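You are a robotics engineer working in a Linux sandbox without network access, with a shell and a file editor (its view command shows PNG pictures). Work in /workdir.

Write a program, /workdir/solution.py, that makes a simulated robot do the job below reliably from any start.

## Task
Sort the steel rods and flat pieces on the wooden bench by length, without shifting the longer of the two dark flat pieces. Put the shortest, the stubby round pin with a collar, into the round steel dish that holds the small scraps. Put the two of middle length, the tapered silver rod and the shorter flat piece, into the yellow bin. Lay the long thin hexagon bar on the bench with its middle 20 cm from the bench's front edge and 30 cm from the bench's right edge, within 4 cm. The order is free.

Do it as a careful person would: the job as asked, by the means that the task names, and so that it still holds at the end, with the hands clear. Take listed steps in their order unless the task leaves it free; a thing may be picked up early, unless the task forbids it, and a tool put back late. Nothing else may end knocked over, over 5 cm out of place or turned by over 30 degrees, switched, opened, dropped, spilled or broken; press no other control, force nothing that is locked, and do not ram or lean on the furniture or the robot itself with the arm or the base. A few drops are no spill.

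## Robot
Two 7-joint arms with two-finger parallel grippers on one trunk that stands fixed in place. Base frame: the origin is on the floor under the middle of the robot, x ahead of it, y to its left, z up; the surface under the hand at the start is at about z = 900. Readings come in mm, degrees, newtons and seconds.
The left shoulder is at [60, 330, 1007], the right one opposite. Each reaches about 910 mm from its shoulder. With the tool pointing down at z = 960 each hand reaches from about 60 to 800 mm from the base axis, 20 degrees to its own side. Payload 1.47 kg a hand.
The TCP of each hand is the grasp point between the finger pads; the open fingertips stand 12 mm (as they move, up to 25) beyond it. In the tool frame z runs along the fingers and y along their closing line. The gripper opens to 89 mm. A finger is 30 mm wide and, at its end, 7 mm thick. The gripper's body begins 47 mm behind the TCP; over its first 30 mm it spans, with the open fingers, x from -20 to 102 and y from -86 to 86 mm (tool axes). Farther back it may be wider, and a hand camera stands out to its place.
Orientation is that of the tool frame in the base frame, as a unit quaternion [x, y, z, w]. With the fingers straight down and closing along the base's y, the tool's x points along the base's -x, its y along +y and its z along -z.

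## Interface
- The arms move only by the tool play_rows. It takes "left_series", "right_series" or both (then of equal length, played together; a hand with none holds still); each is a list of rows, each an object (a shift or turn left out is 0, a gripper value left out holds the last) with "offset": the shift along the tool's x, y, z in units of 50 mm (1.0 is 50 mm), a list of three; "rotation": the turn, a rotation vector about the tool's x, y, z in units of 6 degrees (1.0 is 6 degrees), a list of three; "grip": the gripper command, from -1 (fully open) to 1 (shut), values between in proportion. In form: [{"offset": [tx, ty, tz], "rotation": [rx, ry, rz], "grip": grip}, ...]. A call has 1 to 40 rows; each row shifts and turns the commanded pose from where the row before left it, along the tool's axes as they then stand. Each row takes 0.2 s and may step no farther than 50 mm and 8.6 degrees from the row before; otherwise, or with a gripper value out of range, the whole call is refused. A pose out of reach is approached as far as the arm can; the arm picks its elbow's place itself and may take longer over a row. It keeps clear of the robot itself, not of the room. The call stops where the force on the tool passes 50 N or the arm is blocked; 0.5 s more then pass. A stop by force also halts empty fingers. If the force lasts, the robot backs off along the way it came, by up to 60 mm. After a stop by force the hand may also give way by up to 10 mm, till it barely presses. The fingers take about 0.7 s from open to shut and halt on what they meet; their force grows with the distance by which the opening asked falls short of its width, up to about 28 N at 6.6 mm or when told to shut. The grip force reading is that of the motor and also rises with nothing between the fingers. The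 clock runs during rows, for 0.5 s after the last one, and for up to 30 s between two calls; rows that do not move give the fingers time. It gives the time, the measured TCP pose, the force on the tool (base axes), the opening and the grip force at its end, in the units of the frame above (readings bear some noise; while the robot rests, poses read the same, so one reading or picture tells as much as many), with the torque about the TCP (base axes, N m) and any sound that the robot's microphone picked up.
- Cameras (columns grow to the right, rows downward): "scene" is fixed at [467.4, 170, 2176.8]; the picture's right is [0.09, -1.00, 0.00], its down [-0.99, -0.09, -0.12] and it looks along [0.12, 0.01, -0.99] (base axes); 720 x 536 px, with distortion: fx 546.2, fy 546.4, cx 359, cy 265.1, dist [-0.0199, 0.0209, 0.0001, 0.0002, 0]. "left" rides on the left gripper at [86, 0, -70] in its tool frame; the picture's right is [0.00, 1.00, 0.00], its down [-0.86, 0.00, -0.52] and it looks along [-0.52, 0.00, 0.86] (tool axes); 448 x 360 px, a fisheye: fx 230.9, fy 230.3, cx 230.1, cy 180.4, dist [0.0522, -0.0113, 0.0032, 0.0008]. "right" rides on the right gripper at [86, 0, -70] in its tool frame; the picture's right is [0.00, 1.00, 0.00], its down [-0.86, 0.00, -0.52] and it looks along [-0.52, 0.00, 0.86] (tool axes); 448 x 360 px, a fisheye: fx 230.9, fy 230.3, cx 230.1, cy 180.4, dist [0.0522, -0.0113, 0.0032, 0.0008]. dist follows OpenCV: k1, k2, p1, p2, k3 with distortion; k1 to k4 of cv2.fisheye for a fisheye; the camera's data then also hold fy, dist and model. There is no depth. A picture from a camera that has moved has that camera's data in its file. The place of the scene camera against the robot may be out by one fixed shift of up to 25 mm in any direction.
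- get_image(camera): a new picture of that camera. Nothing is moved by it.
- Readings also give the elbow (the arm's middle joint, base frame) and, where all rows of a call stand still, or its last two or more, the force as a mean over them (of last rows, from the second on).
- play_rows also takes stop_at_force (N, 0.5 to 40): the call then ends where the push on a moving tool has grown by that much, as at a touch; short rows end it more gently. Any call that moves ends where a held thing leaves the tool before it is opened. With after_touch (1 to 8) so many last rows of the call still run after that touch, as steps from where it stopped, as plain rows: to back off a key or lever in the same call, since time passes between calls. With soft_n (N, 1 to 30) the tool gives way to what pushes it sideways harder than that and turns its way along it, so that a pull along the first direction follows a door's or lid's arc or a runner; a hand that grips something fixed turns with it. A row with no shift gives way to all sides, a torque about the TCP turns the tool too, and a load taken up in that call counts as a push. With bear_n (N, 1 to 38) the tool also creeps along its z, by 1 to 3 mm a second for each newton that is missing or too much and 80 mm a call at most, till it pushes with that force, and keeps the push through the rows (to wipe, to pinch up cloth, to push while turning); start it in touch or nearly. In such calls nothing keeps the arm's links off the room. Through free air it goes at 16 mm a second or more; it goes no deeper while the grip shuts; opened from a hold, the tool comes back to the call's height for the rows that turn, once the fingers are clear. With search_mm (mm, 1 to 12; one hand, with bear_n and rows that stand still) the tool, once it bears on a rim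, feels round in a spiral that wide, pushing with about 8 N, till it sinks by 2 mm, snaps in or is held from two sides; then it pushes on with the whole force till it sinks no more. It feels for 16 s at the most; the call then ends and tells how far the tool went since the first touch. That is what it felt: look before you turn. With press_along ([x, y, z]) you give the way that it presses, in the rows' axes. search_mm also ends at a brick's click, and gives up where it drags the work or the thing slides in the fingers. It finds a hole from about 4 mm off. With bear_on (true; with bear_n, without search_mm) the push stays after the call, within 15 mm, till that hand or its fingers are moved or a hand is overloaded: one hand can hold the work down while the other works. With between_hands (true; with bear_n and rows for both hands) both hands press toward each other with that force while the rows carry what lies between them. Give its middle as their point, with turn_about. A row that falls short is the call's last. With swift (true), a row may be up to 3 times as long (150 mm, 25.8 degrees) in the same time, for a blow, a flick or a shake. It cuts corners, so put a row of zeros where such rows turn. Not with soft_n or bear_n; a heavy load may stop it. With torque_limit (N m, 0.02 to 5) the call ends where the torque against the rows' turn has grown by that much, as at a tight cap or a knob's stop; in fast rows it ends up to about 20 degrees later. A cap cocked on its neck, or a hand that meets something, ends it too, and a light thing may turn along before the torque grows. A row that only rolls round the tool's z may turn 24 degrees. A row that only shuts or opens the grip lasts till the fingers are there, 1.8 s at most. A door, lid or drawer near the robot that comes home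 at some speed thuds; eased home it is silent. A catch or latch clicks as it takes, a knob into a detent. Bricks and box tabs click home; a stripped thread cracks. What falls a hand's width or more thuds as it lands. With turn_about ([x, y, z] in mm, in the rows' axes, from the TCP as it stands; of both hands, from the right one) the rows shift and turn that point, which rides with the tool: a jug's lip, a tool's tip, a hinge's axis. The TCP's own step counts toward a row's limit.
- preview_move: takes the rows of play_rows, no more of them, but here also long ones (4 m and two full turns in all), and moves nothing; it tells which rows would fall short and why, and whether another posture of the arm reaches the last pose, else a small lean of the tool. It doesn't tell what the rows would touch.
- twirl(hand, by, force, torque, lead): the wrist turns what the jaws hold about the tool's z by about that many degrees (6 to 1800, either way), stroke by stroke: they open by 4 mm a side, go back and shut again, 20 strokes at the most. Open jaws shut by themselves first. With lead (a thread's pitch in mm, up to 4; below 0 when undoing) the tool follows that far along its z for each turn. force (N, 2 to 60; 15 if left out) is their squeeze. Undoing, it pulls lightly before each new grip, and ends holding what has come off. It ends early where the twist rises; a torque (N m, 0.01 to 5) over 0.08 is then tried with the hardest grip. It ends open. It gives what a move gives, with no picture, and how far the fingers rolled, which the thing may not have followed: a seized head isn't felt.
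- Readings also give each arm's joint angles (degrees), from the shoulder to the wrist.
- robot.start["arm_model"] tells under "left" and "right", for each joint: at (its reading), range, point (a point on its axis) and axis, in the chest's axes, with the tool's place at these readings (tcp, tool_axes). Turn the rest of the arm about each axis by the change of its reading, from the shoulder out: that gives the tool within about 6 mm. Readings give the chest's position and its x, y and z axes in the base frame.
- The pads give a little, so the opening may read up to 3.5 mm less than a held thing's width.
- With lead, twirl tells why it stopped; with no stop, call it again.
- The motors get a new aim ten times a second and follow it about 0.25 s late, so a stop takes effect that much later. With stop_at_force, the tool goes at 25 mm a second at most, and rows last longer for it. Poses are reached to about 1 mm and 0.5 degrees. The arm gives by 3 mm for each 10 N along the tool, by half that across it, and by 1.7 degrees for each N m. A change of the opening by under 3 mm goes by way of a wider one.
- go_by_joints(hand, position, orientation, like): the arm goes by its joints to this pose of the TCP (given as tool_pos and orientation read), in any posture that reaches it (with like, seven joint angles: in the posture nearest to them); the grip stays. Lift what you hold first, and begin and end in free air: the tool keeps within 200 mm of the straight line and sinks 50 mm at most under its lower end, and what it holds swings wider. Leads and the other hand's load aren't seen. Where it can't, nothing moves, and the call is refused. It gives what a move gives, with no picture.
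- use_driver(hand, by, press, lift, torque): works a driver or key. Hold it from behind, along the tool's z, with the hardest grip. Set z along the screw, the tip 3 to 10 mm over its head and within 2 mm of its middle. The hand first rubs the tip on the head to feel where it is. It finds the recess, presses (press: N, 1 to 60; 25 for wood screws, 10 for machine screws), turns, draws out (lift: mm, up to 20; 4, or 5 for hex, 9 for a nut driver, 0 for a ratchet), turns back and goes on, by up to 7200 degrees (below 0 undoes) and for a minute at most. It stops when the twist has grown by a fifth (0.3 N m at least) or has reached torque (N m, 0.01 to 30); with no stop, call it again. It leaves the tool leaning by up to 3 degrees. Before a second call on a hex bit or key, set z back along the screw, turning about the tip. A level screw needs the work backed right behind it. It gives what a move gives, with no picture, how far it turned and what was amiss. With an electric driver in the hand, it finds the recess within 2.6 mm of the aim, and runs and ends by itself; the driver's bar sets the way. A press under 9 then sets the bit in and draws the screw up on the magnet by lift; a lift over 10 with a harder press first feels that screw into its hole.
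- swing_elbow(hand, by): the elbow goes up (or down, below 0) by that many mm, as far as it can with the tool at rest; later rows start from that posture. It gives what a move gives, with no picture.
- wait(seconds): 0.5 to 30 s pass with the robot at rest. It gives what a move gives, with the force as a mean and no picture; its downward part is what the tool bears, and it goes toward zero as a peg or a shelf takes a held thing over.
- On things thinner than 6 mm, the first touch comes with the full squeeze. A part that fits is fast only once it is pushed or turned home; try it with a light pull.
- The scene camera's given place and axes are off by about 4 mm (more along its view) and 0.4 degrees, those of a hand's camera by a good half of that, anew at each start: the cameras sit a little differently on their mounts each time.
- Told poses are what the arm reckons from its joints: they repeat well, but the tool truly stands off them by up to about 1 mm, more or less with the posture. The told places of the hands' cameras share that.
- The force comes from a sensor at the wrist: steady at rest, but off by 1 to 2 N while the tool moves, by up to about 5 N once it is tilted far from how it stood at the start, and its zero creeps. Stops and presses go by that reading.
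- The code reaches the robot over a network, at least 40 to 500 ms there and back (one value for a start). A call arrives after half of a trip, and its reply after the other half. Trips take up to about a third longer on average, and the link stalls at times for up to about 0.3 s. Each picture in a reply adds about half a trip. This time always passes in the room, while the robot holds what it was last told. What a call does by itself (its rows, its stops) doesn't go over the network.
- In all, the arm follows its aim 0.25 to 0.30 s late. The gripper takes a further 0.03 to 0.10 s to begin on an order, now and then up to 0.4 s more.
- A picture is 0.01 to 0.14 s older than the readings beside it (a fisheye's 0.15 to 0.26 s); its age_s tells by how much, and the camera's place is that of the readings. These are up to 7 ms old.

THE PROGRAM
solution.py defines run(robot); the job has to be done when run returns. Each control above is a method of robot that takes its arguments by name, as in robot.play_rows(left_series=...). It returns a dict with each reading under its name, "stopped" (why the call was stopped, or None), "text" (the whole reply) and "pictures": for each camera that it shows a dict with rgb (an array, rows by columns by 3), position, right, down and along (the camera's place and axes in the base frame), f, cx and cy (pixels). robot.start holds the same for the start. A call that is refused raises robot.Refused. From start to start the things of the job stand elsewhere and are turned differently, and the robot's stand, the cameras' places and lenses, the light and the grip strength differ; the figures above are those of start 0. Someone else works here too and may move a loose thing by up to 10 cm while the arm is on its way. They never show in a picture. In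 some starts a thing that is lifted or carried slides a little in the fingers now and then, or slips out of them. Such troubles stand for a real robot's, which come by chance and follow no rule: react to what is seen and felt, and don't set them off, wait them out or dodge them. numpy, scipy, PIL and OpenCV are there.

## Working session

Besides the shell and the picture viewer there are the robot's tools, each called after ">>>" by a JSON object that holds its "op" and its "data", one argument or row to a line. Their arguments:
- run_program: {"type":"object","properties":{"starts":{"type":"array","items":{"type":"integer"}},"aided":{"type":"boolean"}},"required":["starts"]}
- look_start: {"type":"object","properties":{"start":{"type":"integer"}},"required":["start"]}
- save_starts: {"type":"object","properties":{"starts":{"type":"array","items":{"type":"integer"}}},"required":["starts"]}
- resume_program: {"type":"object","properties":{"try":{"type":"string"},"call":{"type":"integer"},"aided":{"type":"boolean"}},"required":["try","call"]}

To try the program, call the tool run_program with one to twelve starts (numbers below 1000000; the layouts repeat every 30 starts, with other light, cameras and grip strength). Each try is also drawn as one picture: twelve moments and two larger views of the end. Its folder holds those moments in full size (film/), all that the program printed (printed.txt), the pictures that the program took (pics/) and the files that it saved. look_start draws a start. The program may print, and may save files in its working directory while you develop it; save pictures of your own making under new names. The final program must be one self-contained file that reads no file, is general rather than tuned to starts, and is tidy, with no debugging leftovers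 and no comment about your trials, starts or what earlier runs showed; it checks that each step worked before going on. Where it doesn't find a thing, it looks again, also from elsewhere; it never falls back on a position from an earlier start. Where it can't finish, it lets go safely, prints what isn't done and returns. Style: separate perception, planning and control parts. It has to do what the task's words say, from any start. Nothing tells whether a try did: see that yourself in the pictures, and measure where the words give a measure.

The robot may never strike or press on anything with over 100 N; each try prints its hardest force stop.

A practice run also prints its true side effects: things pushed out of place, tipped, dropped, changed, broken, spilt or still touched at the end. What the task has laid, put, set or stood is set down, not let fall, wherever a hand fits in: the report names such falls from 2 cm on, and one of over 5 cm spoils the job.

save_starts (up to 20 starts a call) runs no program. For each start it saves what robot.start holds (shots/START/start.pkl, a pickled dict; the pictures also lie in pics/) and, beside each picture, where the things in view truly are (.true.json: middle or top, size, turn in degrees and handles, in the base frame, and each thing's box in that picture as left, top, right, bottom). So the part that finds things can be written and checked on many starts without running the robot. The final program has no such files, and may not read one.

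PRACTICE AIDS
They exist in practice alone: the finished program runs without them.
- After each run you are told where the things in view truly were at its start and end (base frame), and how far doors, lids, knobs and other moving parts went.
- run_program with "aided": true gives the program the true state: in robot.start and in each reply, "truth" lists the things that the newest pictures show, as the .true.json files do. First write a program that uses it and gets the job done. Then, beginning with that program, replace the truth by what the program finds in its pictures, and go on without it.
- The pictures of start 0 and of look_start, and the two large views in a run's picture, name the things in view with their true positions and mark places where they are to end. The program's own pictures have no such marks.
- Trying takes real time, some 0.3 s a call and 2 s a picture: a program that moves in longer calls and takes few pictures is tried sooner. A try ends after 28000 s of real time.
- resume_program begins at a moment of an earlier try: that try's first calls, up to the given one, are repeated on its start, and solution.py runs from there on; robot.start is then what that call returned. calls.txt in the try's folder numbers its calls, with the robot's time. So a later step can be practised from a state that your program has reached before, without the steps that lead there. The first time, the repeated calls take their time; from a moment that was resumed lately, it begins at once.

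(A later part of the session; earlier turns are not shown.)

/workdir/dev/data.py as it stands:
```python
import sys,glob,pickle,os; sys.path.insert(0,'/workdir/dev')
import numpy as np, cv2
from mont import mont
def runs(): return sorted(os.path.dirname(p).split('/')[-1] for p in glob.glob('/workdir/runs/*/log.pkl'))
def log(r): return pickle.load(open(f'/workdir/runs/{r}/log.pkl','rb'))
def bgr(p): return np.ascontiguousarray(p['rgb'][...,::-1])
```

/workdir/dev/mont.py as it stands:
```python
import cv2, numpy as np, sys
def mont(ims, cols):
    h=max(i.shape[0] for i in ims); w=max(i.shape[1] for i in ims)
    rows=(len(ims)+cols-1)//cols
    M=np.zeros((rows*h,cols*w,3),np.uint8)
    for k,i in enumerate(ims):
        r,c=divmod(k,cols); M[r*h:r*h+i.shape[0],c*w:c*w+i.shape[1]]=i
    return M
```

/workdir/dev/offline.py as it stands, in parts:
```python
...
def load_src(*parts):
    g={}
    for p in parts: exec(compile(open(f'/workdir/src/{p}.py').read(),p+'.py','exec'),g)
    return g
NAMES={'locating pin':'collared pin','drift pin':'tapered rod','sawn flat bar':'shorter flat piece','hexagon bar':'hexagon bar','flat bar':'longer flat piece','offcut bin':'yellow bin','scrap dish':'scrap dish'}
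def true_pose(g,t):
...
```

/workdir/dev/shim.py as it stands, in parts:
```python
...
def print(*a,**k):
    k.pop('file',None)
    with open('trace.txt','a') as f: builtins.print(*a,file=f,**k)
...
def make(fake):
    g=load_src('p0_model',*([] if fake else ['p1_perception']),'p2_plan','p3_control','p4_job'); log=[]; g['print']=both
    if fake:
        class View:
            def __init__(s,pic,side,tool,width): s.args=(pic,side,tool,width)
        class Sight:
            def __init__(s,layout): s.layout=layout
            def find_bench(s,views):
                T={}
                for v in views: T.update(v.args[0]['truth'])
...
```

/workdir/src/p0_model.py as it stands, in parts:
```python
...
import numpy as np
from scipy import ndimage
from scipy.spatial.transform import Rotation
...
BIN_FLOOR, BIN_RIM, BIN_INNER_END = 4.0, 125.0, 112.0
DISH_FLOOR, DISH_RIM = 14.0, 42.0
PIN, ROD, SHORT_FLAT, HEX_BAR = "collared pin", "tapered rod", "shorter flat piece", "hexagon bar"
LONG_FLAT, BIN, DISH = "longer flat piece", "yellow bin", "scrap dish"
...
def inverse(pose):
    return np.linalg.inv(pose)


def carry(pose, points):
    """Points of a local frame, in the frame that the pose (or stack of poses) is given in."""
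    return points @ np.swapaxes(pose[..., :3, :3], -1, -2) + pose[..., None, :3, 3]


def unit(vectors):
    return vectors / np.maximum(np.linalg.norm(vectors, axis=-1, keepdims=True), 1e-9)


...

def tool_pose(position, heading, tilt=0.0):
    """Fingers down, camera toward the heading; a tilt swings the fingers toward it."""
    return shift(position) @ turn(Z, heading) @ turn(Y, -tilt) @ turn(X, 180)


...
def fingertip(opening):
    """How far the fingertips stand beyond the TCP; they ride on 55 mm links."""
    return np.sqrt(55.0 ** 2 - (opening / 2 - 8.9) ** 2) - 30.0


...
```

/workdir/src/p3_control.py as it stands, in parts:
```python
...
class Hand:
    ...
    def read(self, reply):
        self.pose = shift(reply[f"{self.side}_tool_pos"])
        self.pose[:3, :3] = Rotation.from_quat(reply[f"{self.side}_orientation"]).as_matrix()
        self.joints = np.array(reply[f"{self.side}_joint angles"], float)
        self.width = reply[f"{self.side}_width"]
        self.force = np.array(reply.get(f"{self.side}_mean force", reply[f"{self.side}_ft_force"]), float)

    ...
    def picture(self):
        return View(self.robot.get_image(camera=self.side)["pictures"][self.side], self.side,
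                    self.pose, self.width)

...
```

View /workdir/v/a.png

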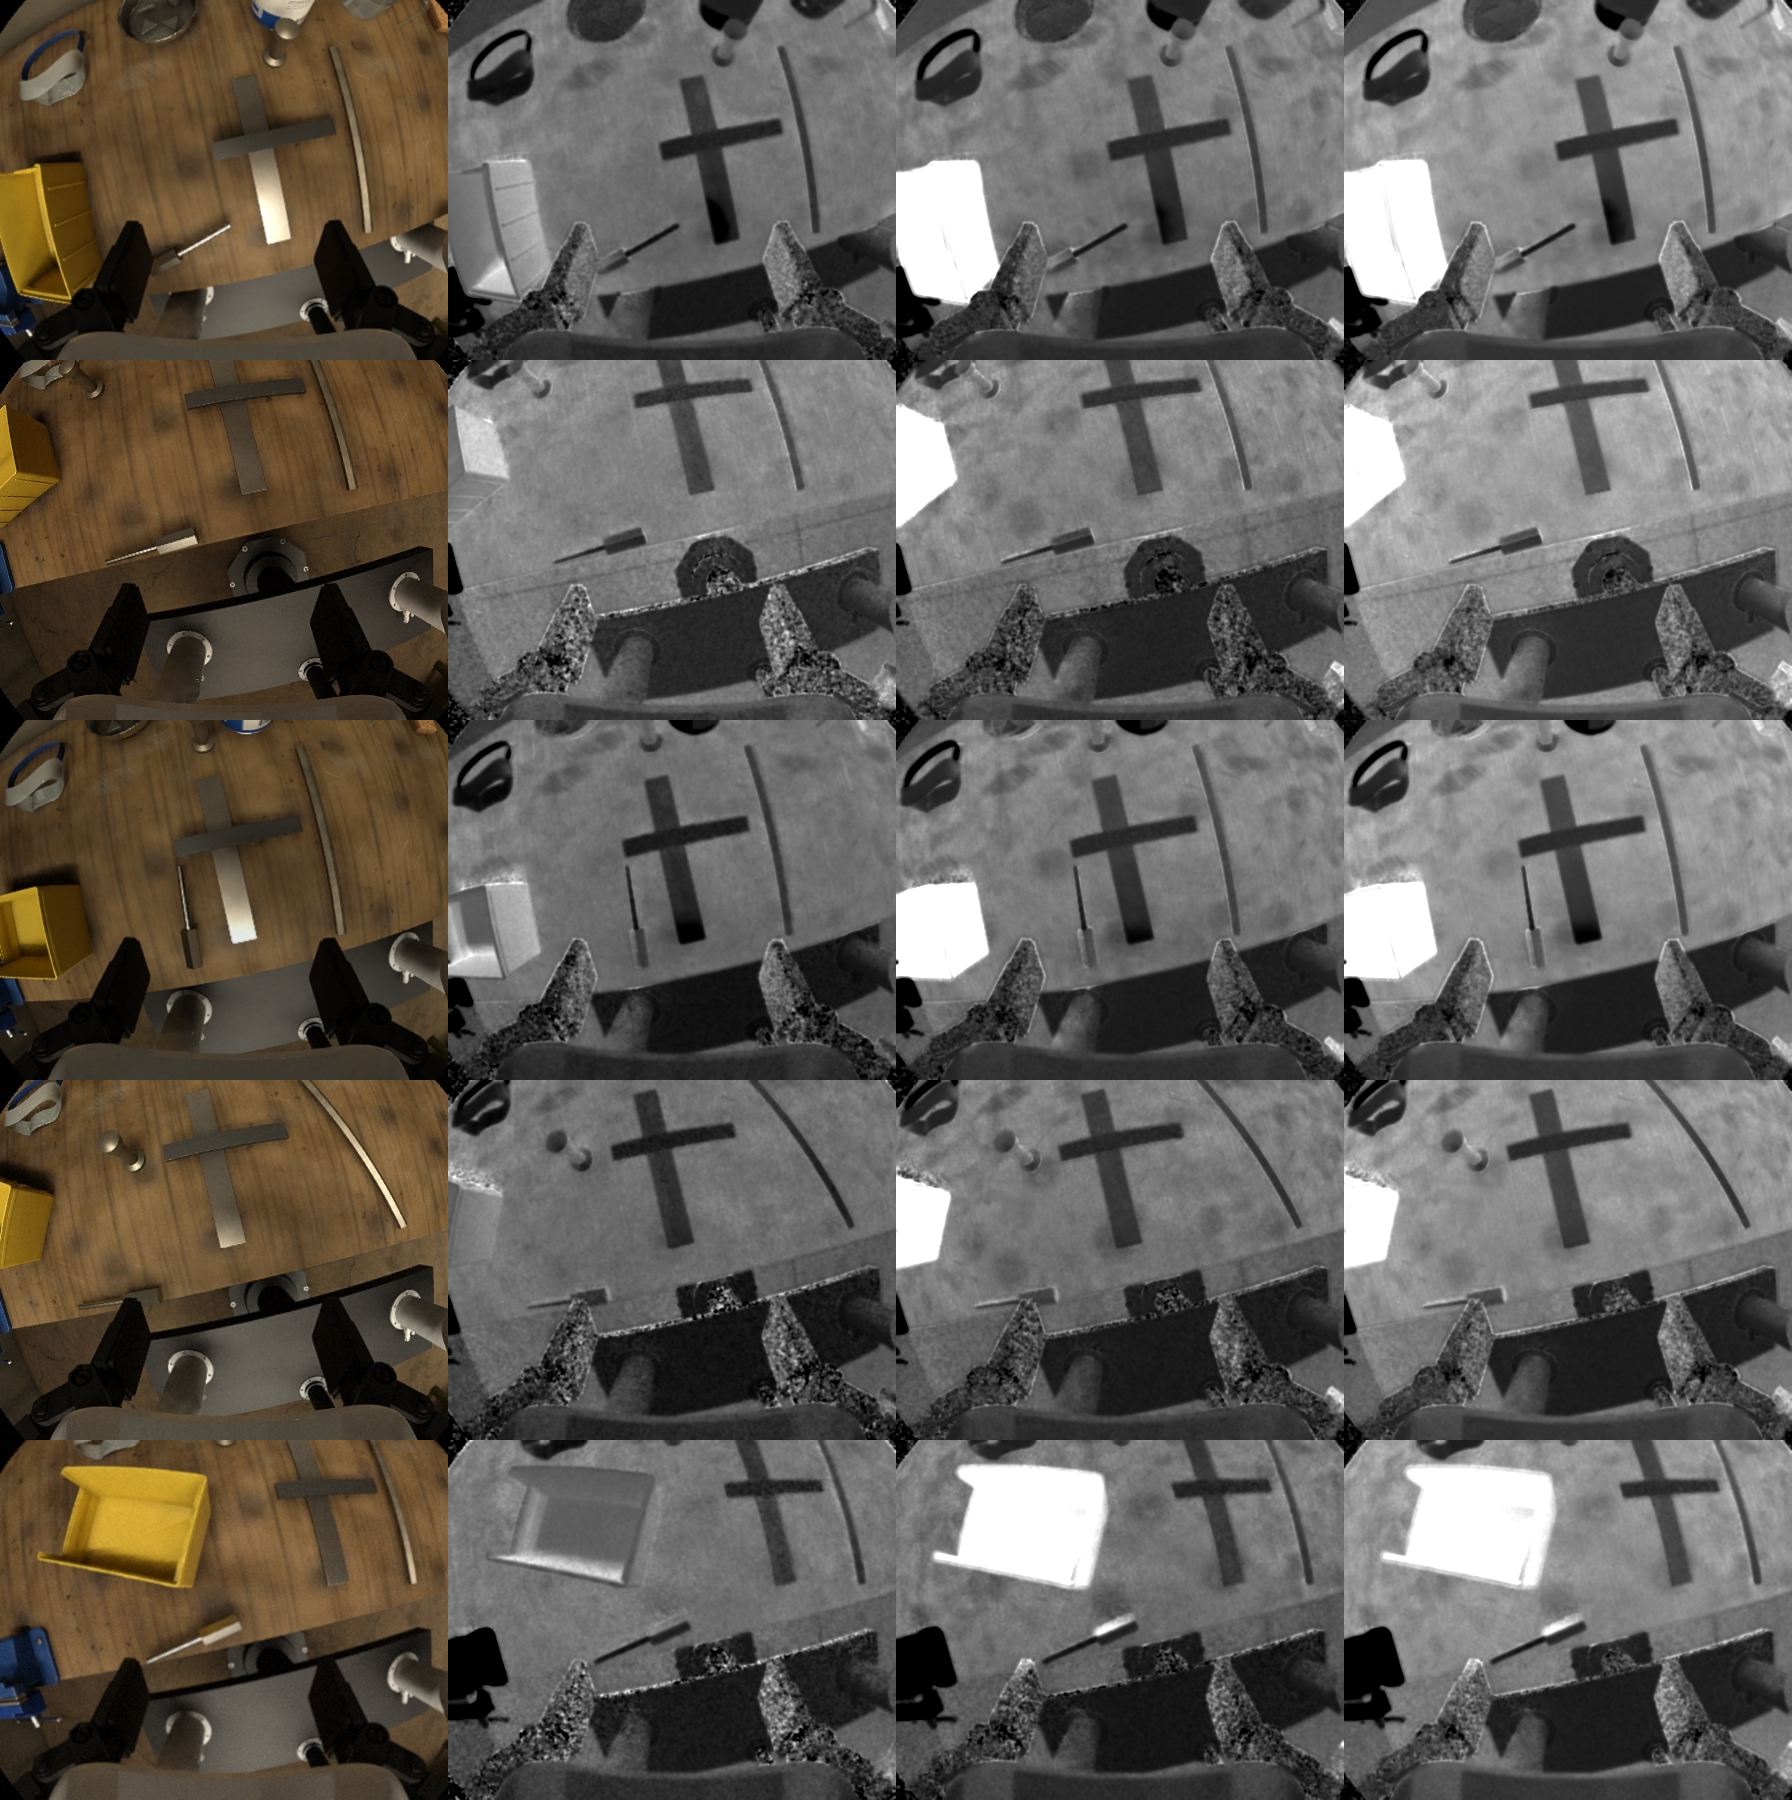

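```bash
cd /workdir; cat > /tmp/a.py <<'E'
import sys; sys.path.insert(0,'/workdir/dev')
from data import *
from geo import *
ims=[]
def up(p,g=1.6): return cv2.resize((255*(bgr(p)/255.)**(1/g)).astype(np.uint8),None,fx=2,fy=2,interpolation=cv2.INTER_CUBIC)
L=log('008_start11')
R=[e for e in L if e['what']=='refresh']
for i,e in enumerate(R): print(i,e['args'][0],e['views'][0][3])
def first(n,k=0): return [e for e in R if e['args'][0]==[n]][k]['views'][0][0]
ims=[up(first('tapered rod')),up(first('hexagon bar')),up(first('yellow bin')),up(first('collared pin',-1))]
cv2.imwrite('v/a.png',mont(ims,2))
E
python /tmp/a.py
```

```text
0 ['collared pin'] 58.1
1 ['collared pin'] 58.1
2 [] 23.9
3 ['scrap dish'] 23.9
4 ['collared pin'] 58.5
5 ['shorter flat piece'] 56.2
6 ['shorter flat piece'] 56.2
7 [] 30.0
8 ['yellow bin'] 30.0
9 ['shorter flat piece'] 37.6
10 ['tapered rod'] 57.8
11 ['tapered rod'] 57.8
12 [] 31.5
13 ['yellow bin'] 31.5
14 ['tapered rod'] 39.9
15 ['hexagon bar'] 48.3
16 ['hexagon bar'] 48.3
17 [] 22.0
18 [] 22.0
19 ['hexagon bar'] 41.4
```

View /workdir/v/a.png

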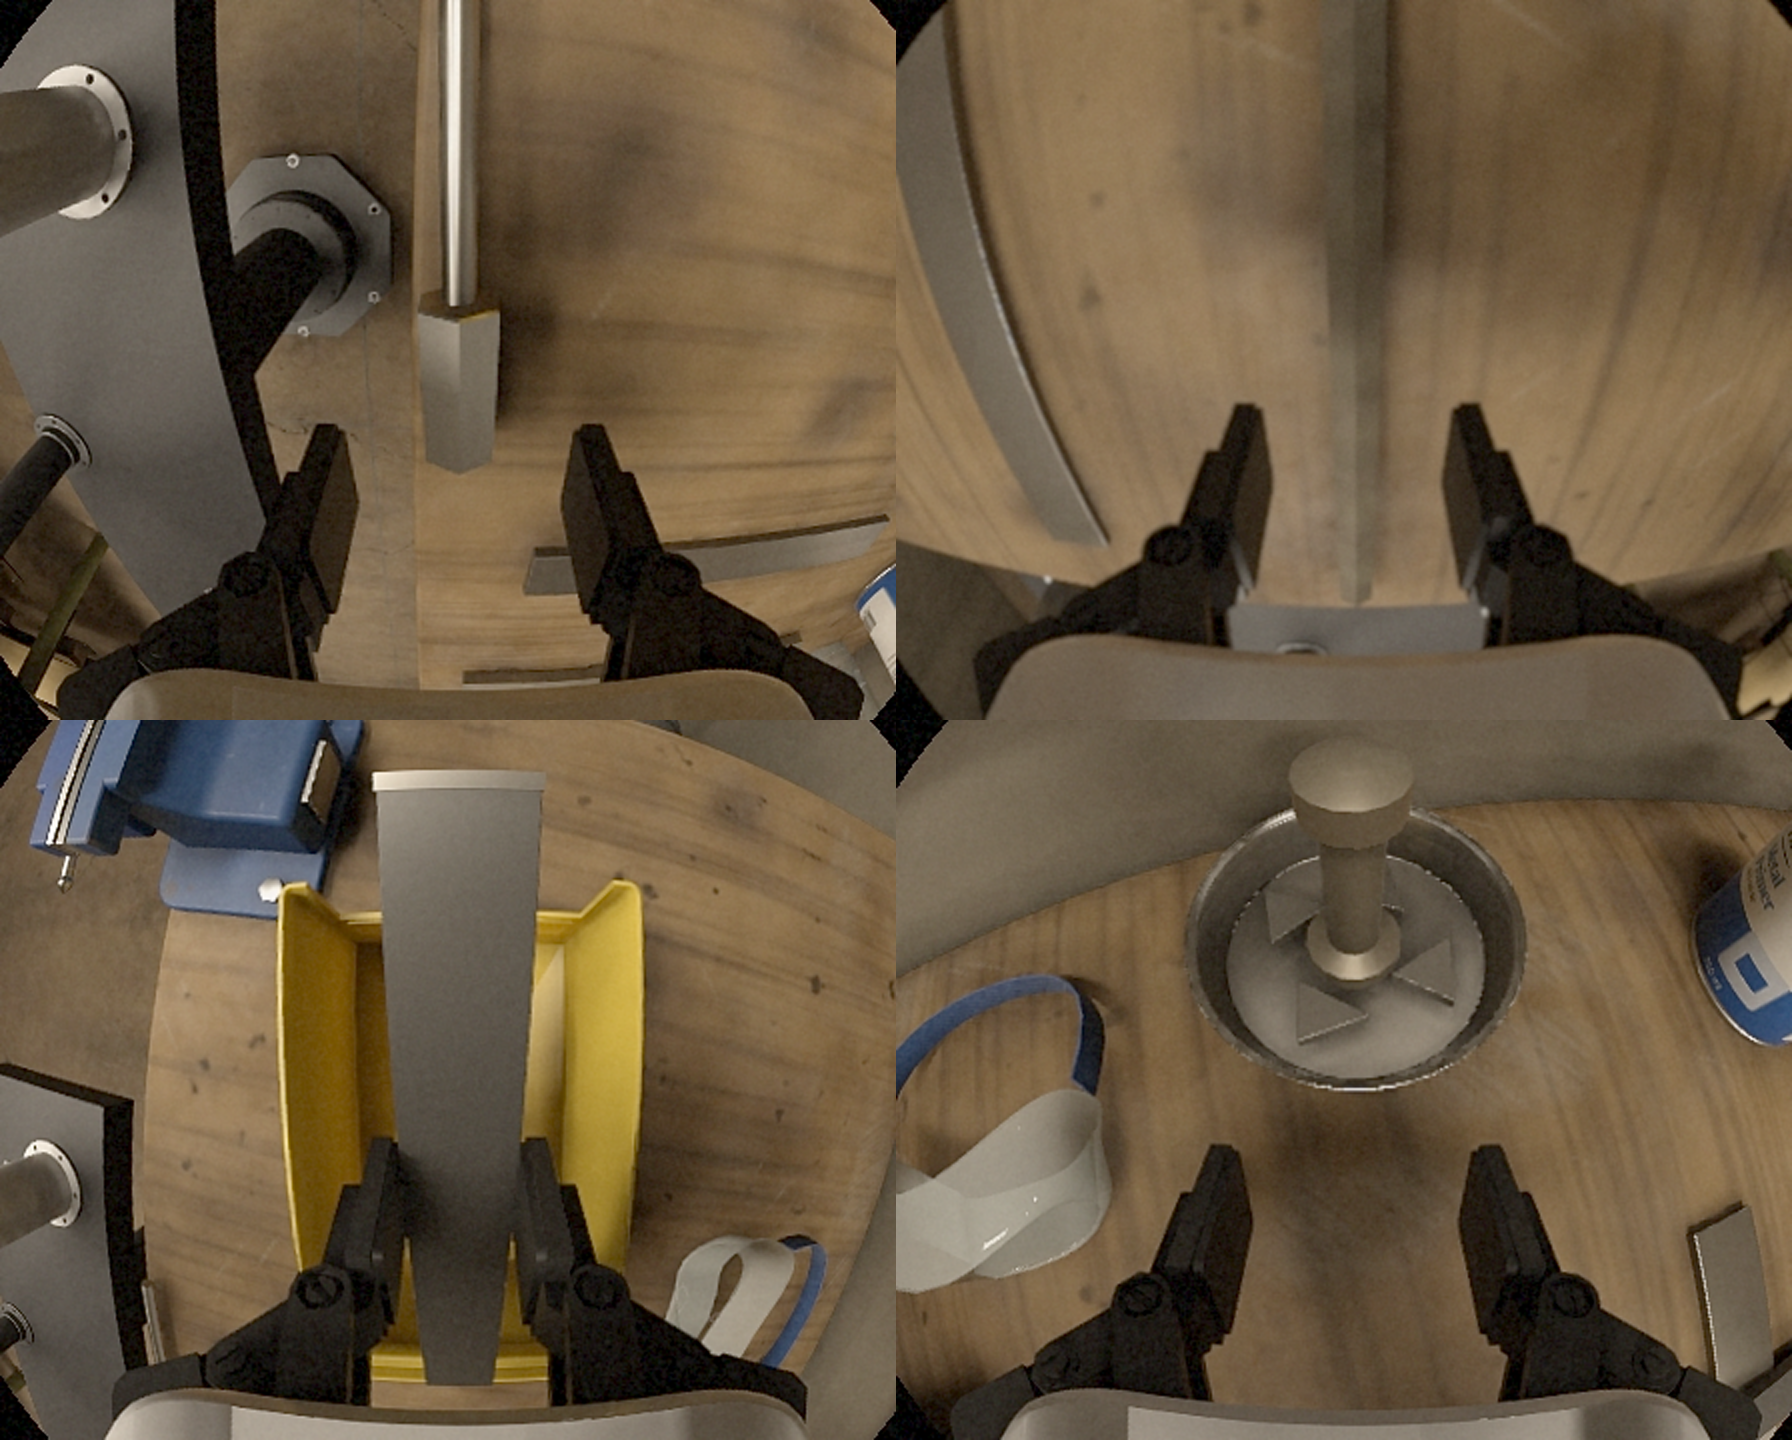

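```bash
cd /workdir; grep -ho "\(offcut bin\|scrap dish\|flat bar\)->[^a-z]*" runs/008*/trace.txt | head -20; cat > src/p1_perception.py <<'E'
# ======================================================================================
# Perception
# ======================================================================================

def loft(rings, sides, axis=2):
    """Corners of a body whose sections, at (place, radius), are regular polygons."""
    angles = np.linspace(0, 2 * np.pi, sides, endpoint=False)
    corners = [(r * np.sin(a), r * np.cos(a), place) for place, r in rings for a in angles]
    return np.roll(corners, axis - 2, axis=1)


def slab(xs, ys, zs):
    return np.array(list(product(xs, ys, zs)), float)


class Outline:
    """The visible form of a thing: convex parts, and points along their edges."""

    def __init__(self, *parts, spacing=4.0, hollow=False):
        hulls = [ConvexHull(part) for part in parts]
        self.faces = [np.unique(hull.equations.round(5), axis=0) for hull in hulls[hollow:]]
        edges = []
        for hull in hulls:
            for face, neighbours in enumerate(hull.neighbors):
                for other in neighbours[neighbours > face]:
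                    normals = hull.equations[[face, other], :3]
                    if normals[0] @ normals[1] < 0.9999:
                        a, b = hull.points[np.intersect1d(*hull.simplices[[face, other]])]
                        count = int(np.linalg.norm(b - a) / spacing) + 1
                        edges += [(a + (i + 0.5) / count * (b - a), (b - a) / count, *normals) for i in range(count)]
        self.points, self.steps, self.left, self.right = np.swapaxes(edges, 0, 1)
        self.sharp = (self.left * self.right).sum(axis=1) < 0.7

    def hides(self, eye, points):
        """Which points lie behind or within the thing; all is given in its own frame."""
        hidden = np.zeros(len(points), bool)
        for faces in self.faces:
            near = faces[:, :3] @ eye + faces[:, 3] + 0.2
            far = points @ faces[:, :3].T + faces[:, 3] + 0.2
            crossing = near / (near - far + 1e-12)
            enter = np.where(near > 0, np.where(far > 0, 2.0, crossing), 0.0).max(axis=1)
            hidden |= enter < np.where((near <= 0) & (far > 0), crossing, 1.0).min(axis=1)
        return hidden

    def edges(self, eye):
        """Points and steps along the edges that show from a place in the thing's own frame."""
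        left, right = (((eye - self.points) * normals).sum(axis=1) > 0 for normals in (self.left, self.right))
        shown = np.flatnonzero((left != right) | (left & self.sharp))
        shown = shown[~self.hides(eye, self.points[shown])]
        return self.points[shown], self.steps[shown]


OUTLINES = {
    PIN: Outline(loft([(0, 22), (4, 22), (10, 12.5)], 20), loft([(8, 12.5), (90, 12.5)], 20),
                 loft([(88, 18), (102, 18), (107, 12), (110, 2)], 20)),
    ROD: Outline(loft([(-90, 16), (-20, 16)], 6, axis=0), loft([(-21, 6.5), (90, 4)], 12, axis=0)),
    SHORT_FLAT: Outline(slab((-110, 110), (-15, 15), (-5, 5))),
    LONG_FLAT: Outline(slab((-150, 150), (-22.5, 22.5), (-4, 4))),
    HEX_BAR: Outline(loft([(-180, 11), (180, 11)], 6, axis=0)),
    DISH: Outline(loft([(0, 62), (DISH_RIM, 74)], 32), loft([(DISH_FLOOR - 1, 59), (DISH_FLOOR, 61)], 32), hollow=True),
    BIN: Outline(slab((-117, 115), (71, 75), (0, BIN_RIM)), slab((-117, 115), (-75, -71), (0, BIN_RIM)),
                 slab((-117, -112), (-75, 75), (0, BIN_RIM)), slab((112, 117), (-75, 75), (0, 72)), spacing=8.0),
}


class View:
    """A picture of a hand's camera, in the measures that set steel apart from wood."""

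    def __init__(self, picture, side, tool, width):
        self.side, self.tool, self.width = side, tool, width
        self.eye = np.array(picture["position"], float)
        self.axes = unit(np.array([picture[key] for key in ("right", "down", "along")], float))
        self.focal, self.centre = np.array([picture["f"], picture["fy"]]), np.array([picture["cx"], picture["cy"]])
        self.lens = np.r_[picture["dist"][::-1], 1.0]
        self.rgb = picture["rgb"]

    def pixels(self, points):
        seen = (points - self.eye) @ self.axes.T
        across = np.hypot(seen[..., 0], seen[..., 1]) + 1e-9
        angle = np.arctan2(across, seen[..., 2])
        stretch = angle * np.polyval(self.lens, angle ** 2) / across
        return self.centre + self.focal * seen[..., :2] * stretch[..., None]
E
sed -i 's/^from scipy import ndimage$/from scipy import ndimage\nfrom scipy.spatial import ConvexHull/' src/p0_model.py
cat > dev/ov.py <<'E'
import sys; sys.path.insert(0,'/workdir/dev')
from data import *
from offline import *
g=load_src('p0_model','p1_perception'); globals().update(g)
np.set_printoptions(suppress=True,precision=1,linewidth=170)
def truths(p): return {NAMES[n]:true_pose(g,t) for n,t in p['truth'].items() if n in NAMES}
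def up(p,s=2,gm=1.6): return cv2.resize((255*(bgr(p)/255.)**(1/gm)).astype(np.uint8),None,fx=s,fy=s,interpolation=cv2.INTER_CUBIC)
def draw(im,v,name,pose,s=2,col=(0,255,0)):
    P,_=OUTLINES[name].edges(carry(inverse(pose),v.eye[None])[0])
    for u in (v.pixels(carry(pose,P))+.5)*s-.5:
        if np.abs(u).max()<5000: cv2.circle(im,tuple(int(round(a*8)) for a in u),7,col,-1,cv2.LINE_AA,3)
    return im
def crop(im,v,pose,name,s,m=20):
    u=v.pixels(carry(pose,OUTLINES[name].points))*s; a=np.maximum(u.min(0)-m,0).astype(int); b=(u.max(0)+m).astype(int)
    return im[a[1]:b[1],a[0]:b[0]]
E
cat > /tmp/a.py <<'E'
import sys; sys.path.insert(0,'/workdir/dev')
from ov import *
L=log('008_start11')
R=[e for e in L if e['what']=='refresh']
ims=[]
for a in [R[10]['views'][0],R[4]['views'][0],R[9]['views'][0],log('008_start9')[1]['views'][1]]:
    v=View(*a); im=up(a[0])
    for n,p in truths(a[0]).items(): draw(im,v,n,p)
    ims.append(im)
cv2.imwrite('v/a.png',mont(ims,2))
E
python /tmp/a.py
```

```text
flat bar->[503.0, 109.0, 952.0] -90.0 4
flat bar->[514.0, 195.0, 991.0] -45.0 8
flat bar->[510.0, 280.0, 1029.0] 2.0 11
flat bar->[490.0, 362.0, 1069.0] 49.0 14
flat bar->[455.0, 440.0, 1111.0] 96.0 18
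flat bar->[401.0, 511.0, 1154.0] 147.0 22
flat bar->[400.0, 511.0, 1083.0] 147.0 21
flat bar->[403.0, 509.0, 1087.0] 147.0 21
flat bar->[402.0, 510.0, 917.0] 147.0 2
flat bar->[402.0, 509.0, 911.0] 147.0 1
flat bar->[553.0, -91.0, 952.0] -90.0 4
flat bar->[570.0, -5.0, 1001.0] -54.0 7
flat bar->[572.0, 90.0, 1047.0] -15.0 11
flat bar->[559.0, 183.0, 1081.0] 23.0 17
offcut bin->[529.0, 266.0, 962.0] 154.0 0 
flat bar->[541.0, 283.0, 942.0] 34.0 19
flat bar->[603.0, 59.0, 950.0] -90.0 3
flat bar->[642.0, 180.0, 985.0] -46.0 7
flat bar->[656.0, 315.0, 1027.0] 1.0 11
flat bar->[642.0, 451.0, 1071.0] 49.0 17
```

View /workdir/v/a.png

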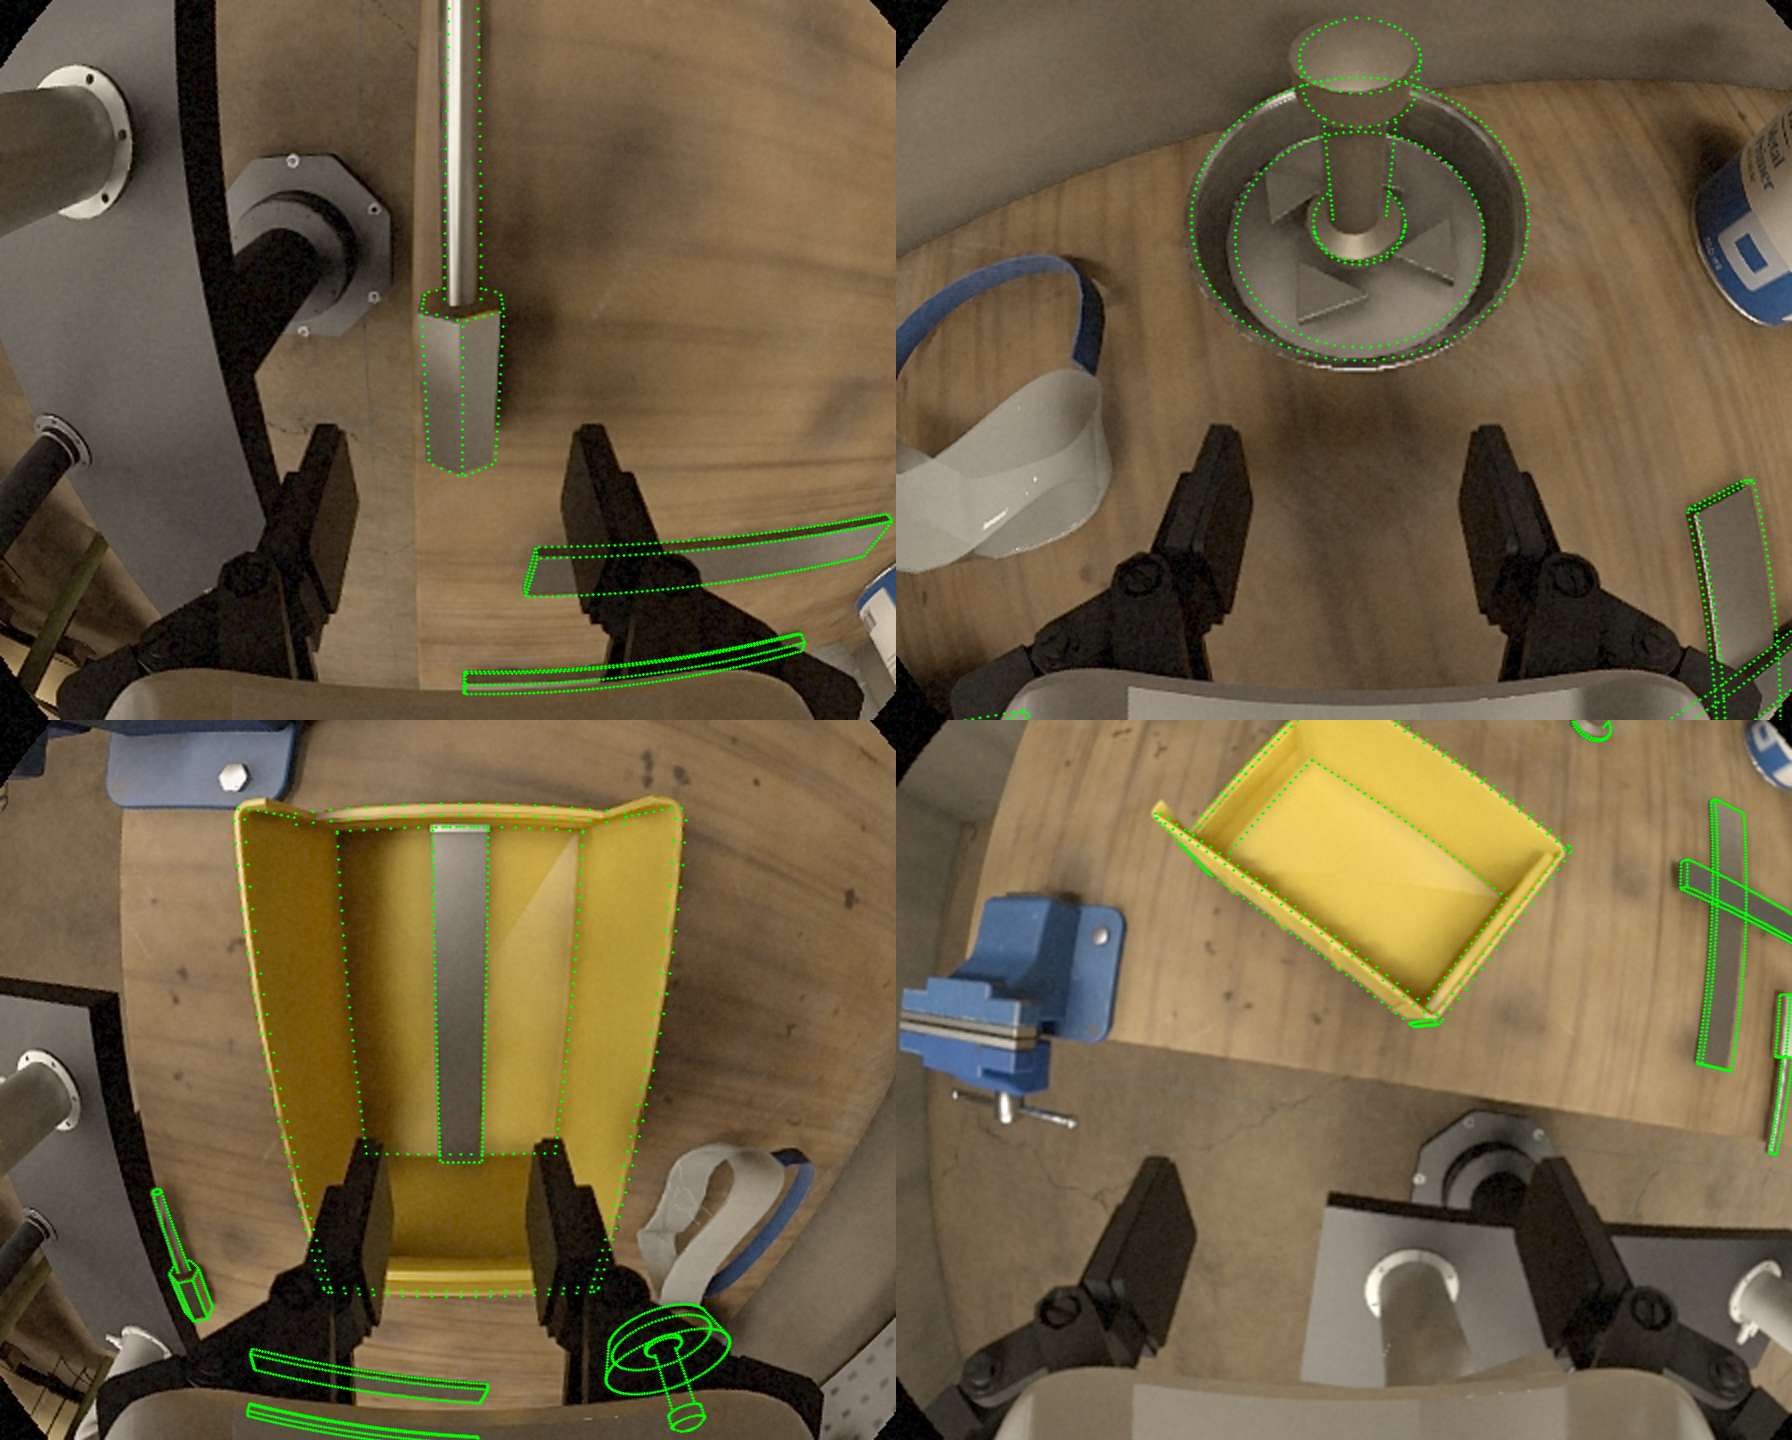

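```bash
cd /workdir; python - <<'E'
s=open('src/p1_perception.py').read()
s=s[:s.index('class View:')]
s+='''def blur(image, sigma):
    return cv2.GaussianBlur(image, (0, 0), sigma)


def sample(image, pixels, outside=0.0):
    """Values of an image at pixel places of any array shape."""
    places = pixels.reshape(-1, 1, 2) if pixels.ndim == 2 else pixels
    values = cv2.remap(image, places.astype(np.float32), None, cv2.INTER_LINEAR, borderValue=(outside,) * 4)
    return values.reshape(pixels.shape[:-1] + image.shape[2:])


class View:
    """A picture of a hand's camera, in the measures that set steel and yellow apart from wood."""

    def __init__(self, picture, side, tool, width):
        self.side, self.tool, self.width = side, tool, width
        self.eye = np.array(picture["position"], float)
        self.axes = unit(np.array([picture[key] for key in ("right", "down", "along")], float))
        self.focal, self.centre = np.array([picture["f"], picture["fy"]]), np.array([picture["cx"], picture["cy"]])
        self.lens = np.r_[picture["dist"][::-1], 1.0]
        rgb = picture["rgb"].astype(np.float32)
        red, green, blue = np.moveaxis(np.log(blur(rgb, 1.0) + 5), 2, 0)
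        warmth = red - blue
        self.warmth = warmth - np.median(warmth[(warmth > 0.58) & (warmth < 1.0)])
        self.grey = np.clip((-self.warmth - 0.06) / 0.18, 0, 1)
        self.yellow = np.clip((green - blue - 0.72) / 0.4, 0, 1)
        light = np.log(blur(rgb[..., 1], 0.7) + 8)
        self.tone = np.dstack([light / 0.3, np.minimum(self.warmth, 0.6) / 0.08])
        self.mask_hand()

    def pixels(self, points):
        seen = (points - self.eye) @ self.axes.T
        across = np.hypot(seen[..., 0], seen[..., 1]) + 1e-9
        angle = np.arctan2(across, seen[..., 2])
        stretch = angle * np.polyval(self.lens, angle ** 2) / across
        return self.centre + self.focal * seen[..., :2] * stretch[..., None]

    def mask_hand(self):
        """Mark as open what is neither the camera's own hand nor the dark rim of the picture."""
        height, width = self.grey.shape
        self.open = np.zeros((height, width), np.float32)
        cv2.circle(self.open, np.round(self.centre).astype(int), round(1.08 * self.focal[0]), 1.0, -1)
        cv2.rectangle(self.open, (0, 0), (width - 1, height - 1), 0.0, 3)
        for part in hand_parts(self.width):
            corners = self.pixels(carry(self.tool, part)).round().astype(np.int32)
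            cv2.fillConvexPoly(self.open, cv2.convexHull(corners), 0.0)
        self.open = cv2.erode(self.open, np.ones((7, 7)))


def hand_parts(opening):
    """Corners of the parts of a gripper that its camera sees, the two fingertips first."""
    tip, pad = fingertip(opening), opening / 2
    parts = [slab((-15, 15), (pad, pad + 7), (tip - 30, tip)),
             slab((-15.5, 15.5), (pad, pad + 12), (tip - 46, tip - 14)),
             np.vstack([slab((-17, 17), (pad + 2, pad + 16), (tip - 50, tip - 35)),
                        slab((-17, 17), (10, 54 + 0.41 * opening), (-55, -38 - 0.2 * opening))])]
    parts = [part * (1, sign, 1) for part in parts for sign in (1, -1)]
    return parts + [slab((-30, 30), (-50, 50), (-70, -47))]
'''
open('src/p1_perception.py','w').write(s)
E
cat > /tmp/a.py <<'E'
import sys; sys.path.insert(0,'/workdir/dev')
from ov import *
L=log('008_start11')
R=[e for e in L if e['what']=='refresh']
ims=[]
for a in [R[10]['views'][0],R[18]['views'][0],R[8]['views'][0],log('008_start9')[1]['views'][1]]:
    v=View(*a); im=up(a[0],2,2.4); c,_=cv2.findContours(cv2.resize(v.open,None,fx=2,fy=2).round().astype(np.uint8),cv2.RETR_LIST,1); cv2.drawContours(im,c,-1,(0,0,255),1)
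    O=Outline(*hand_parts(v.width)[:4],spacing=2); OUTLINES['f']=O; draw(im,v,'f',v.tool)
    ims.append(im)
cv2.imwrite('v/a.png',mont(ims,2))
E
python /tmp/a.py
```

```text
(no output)
```

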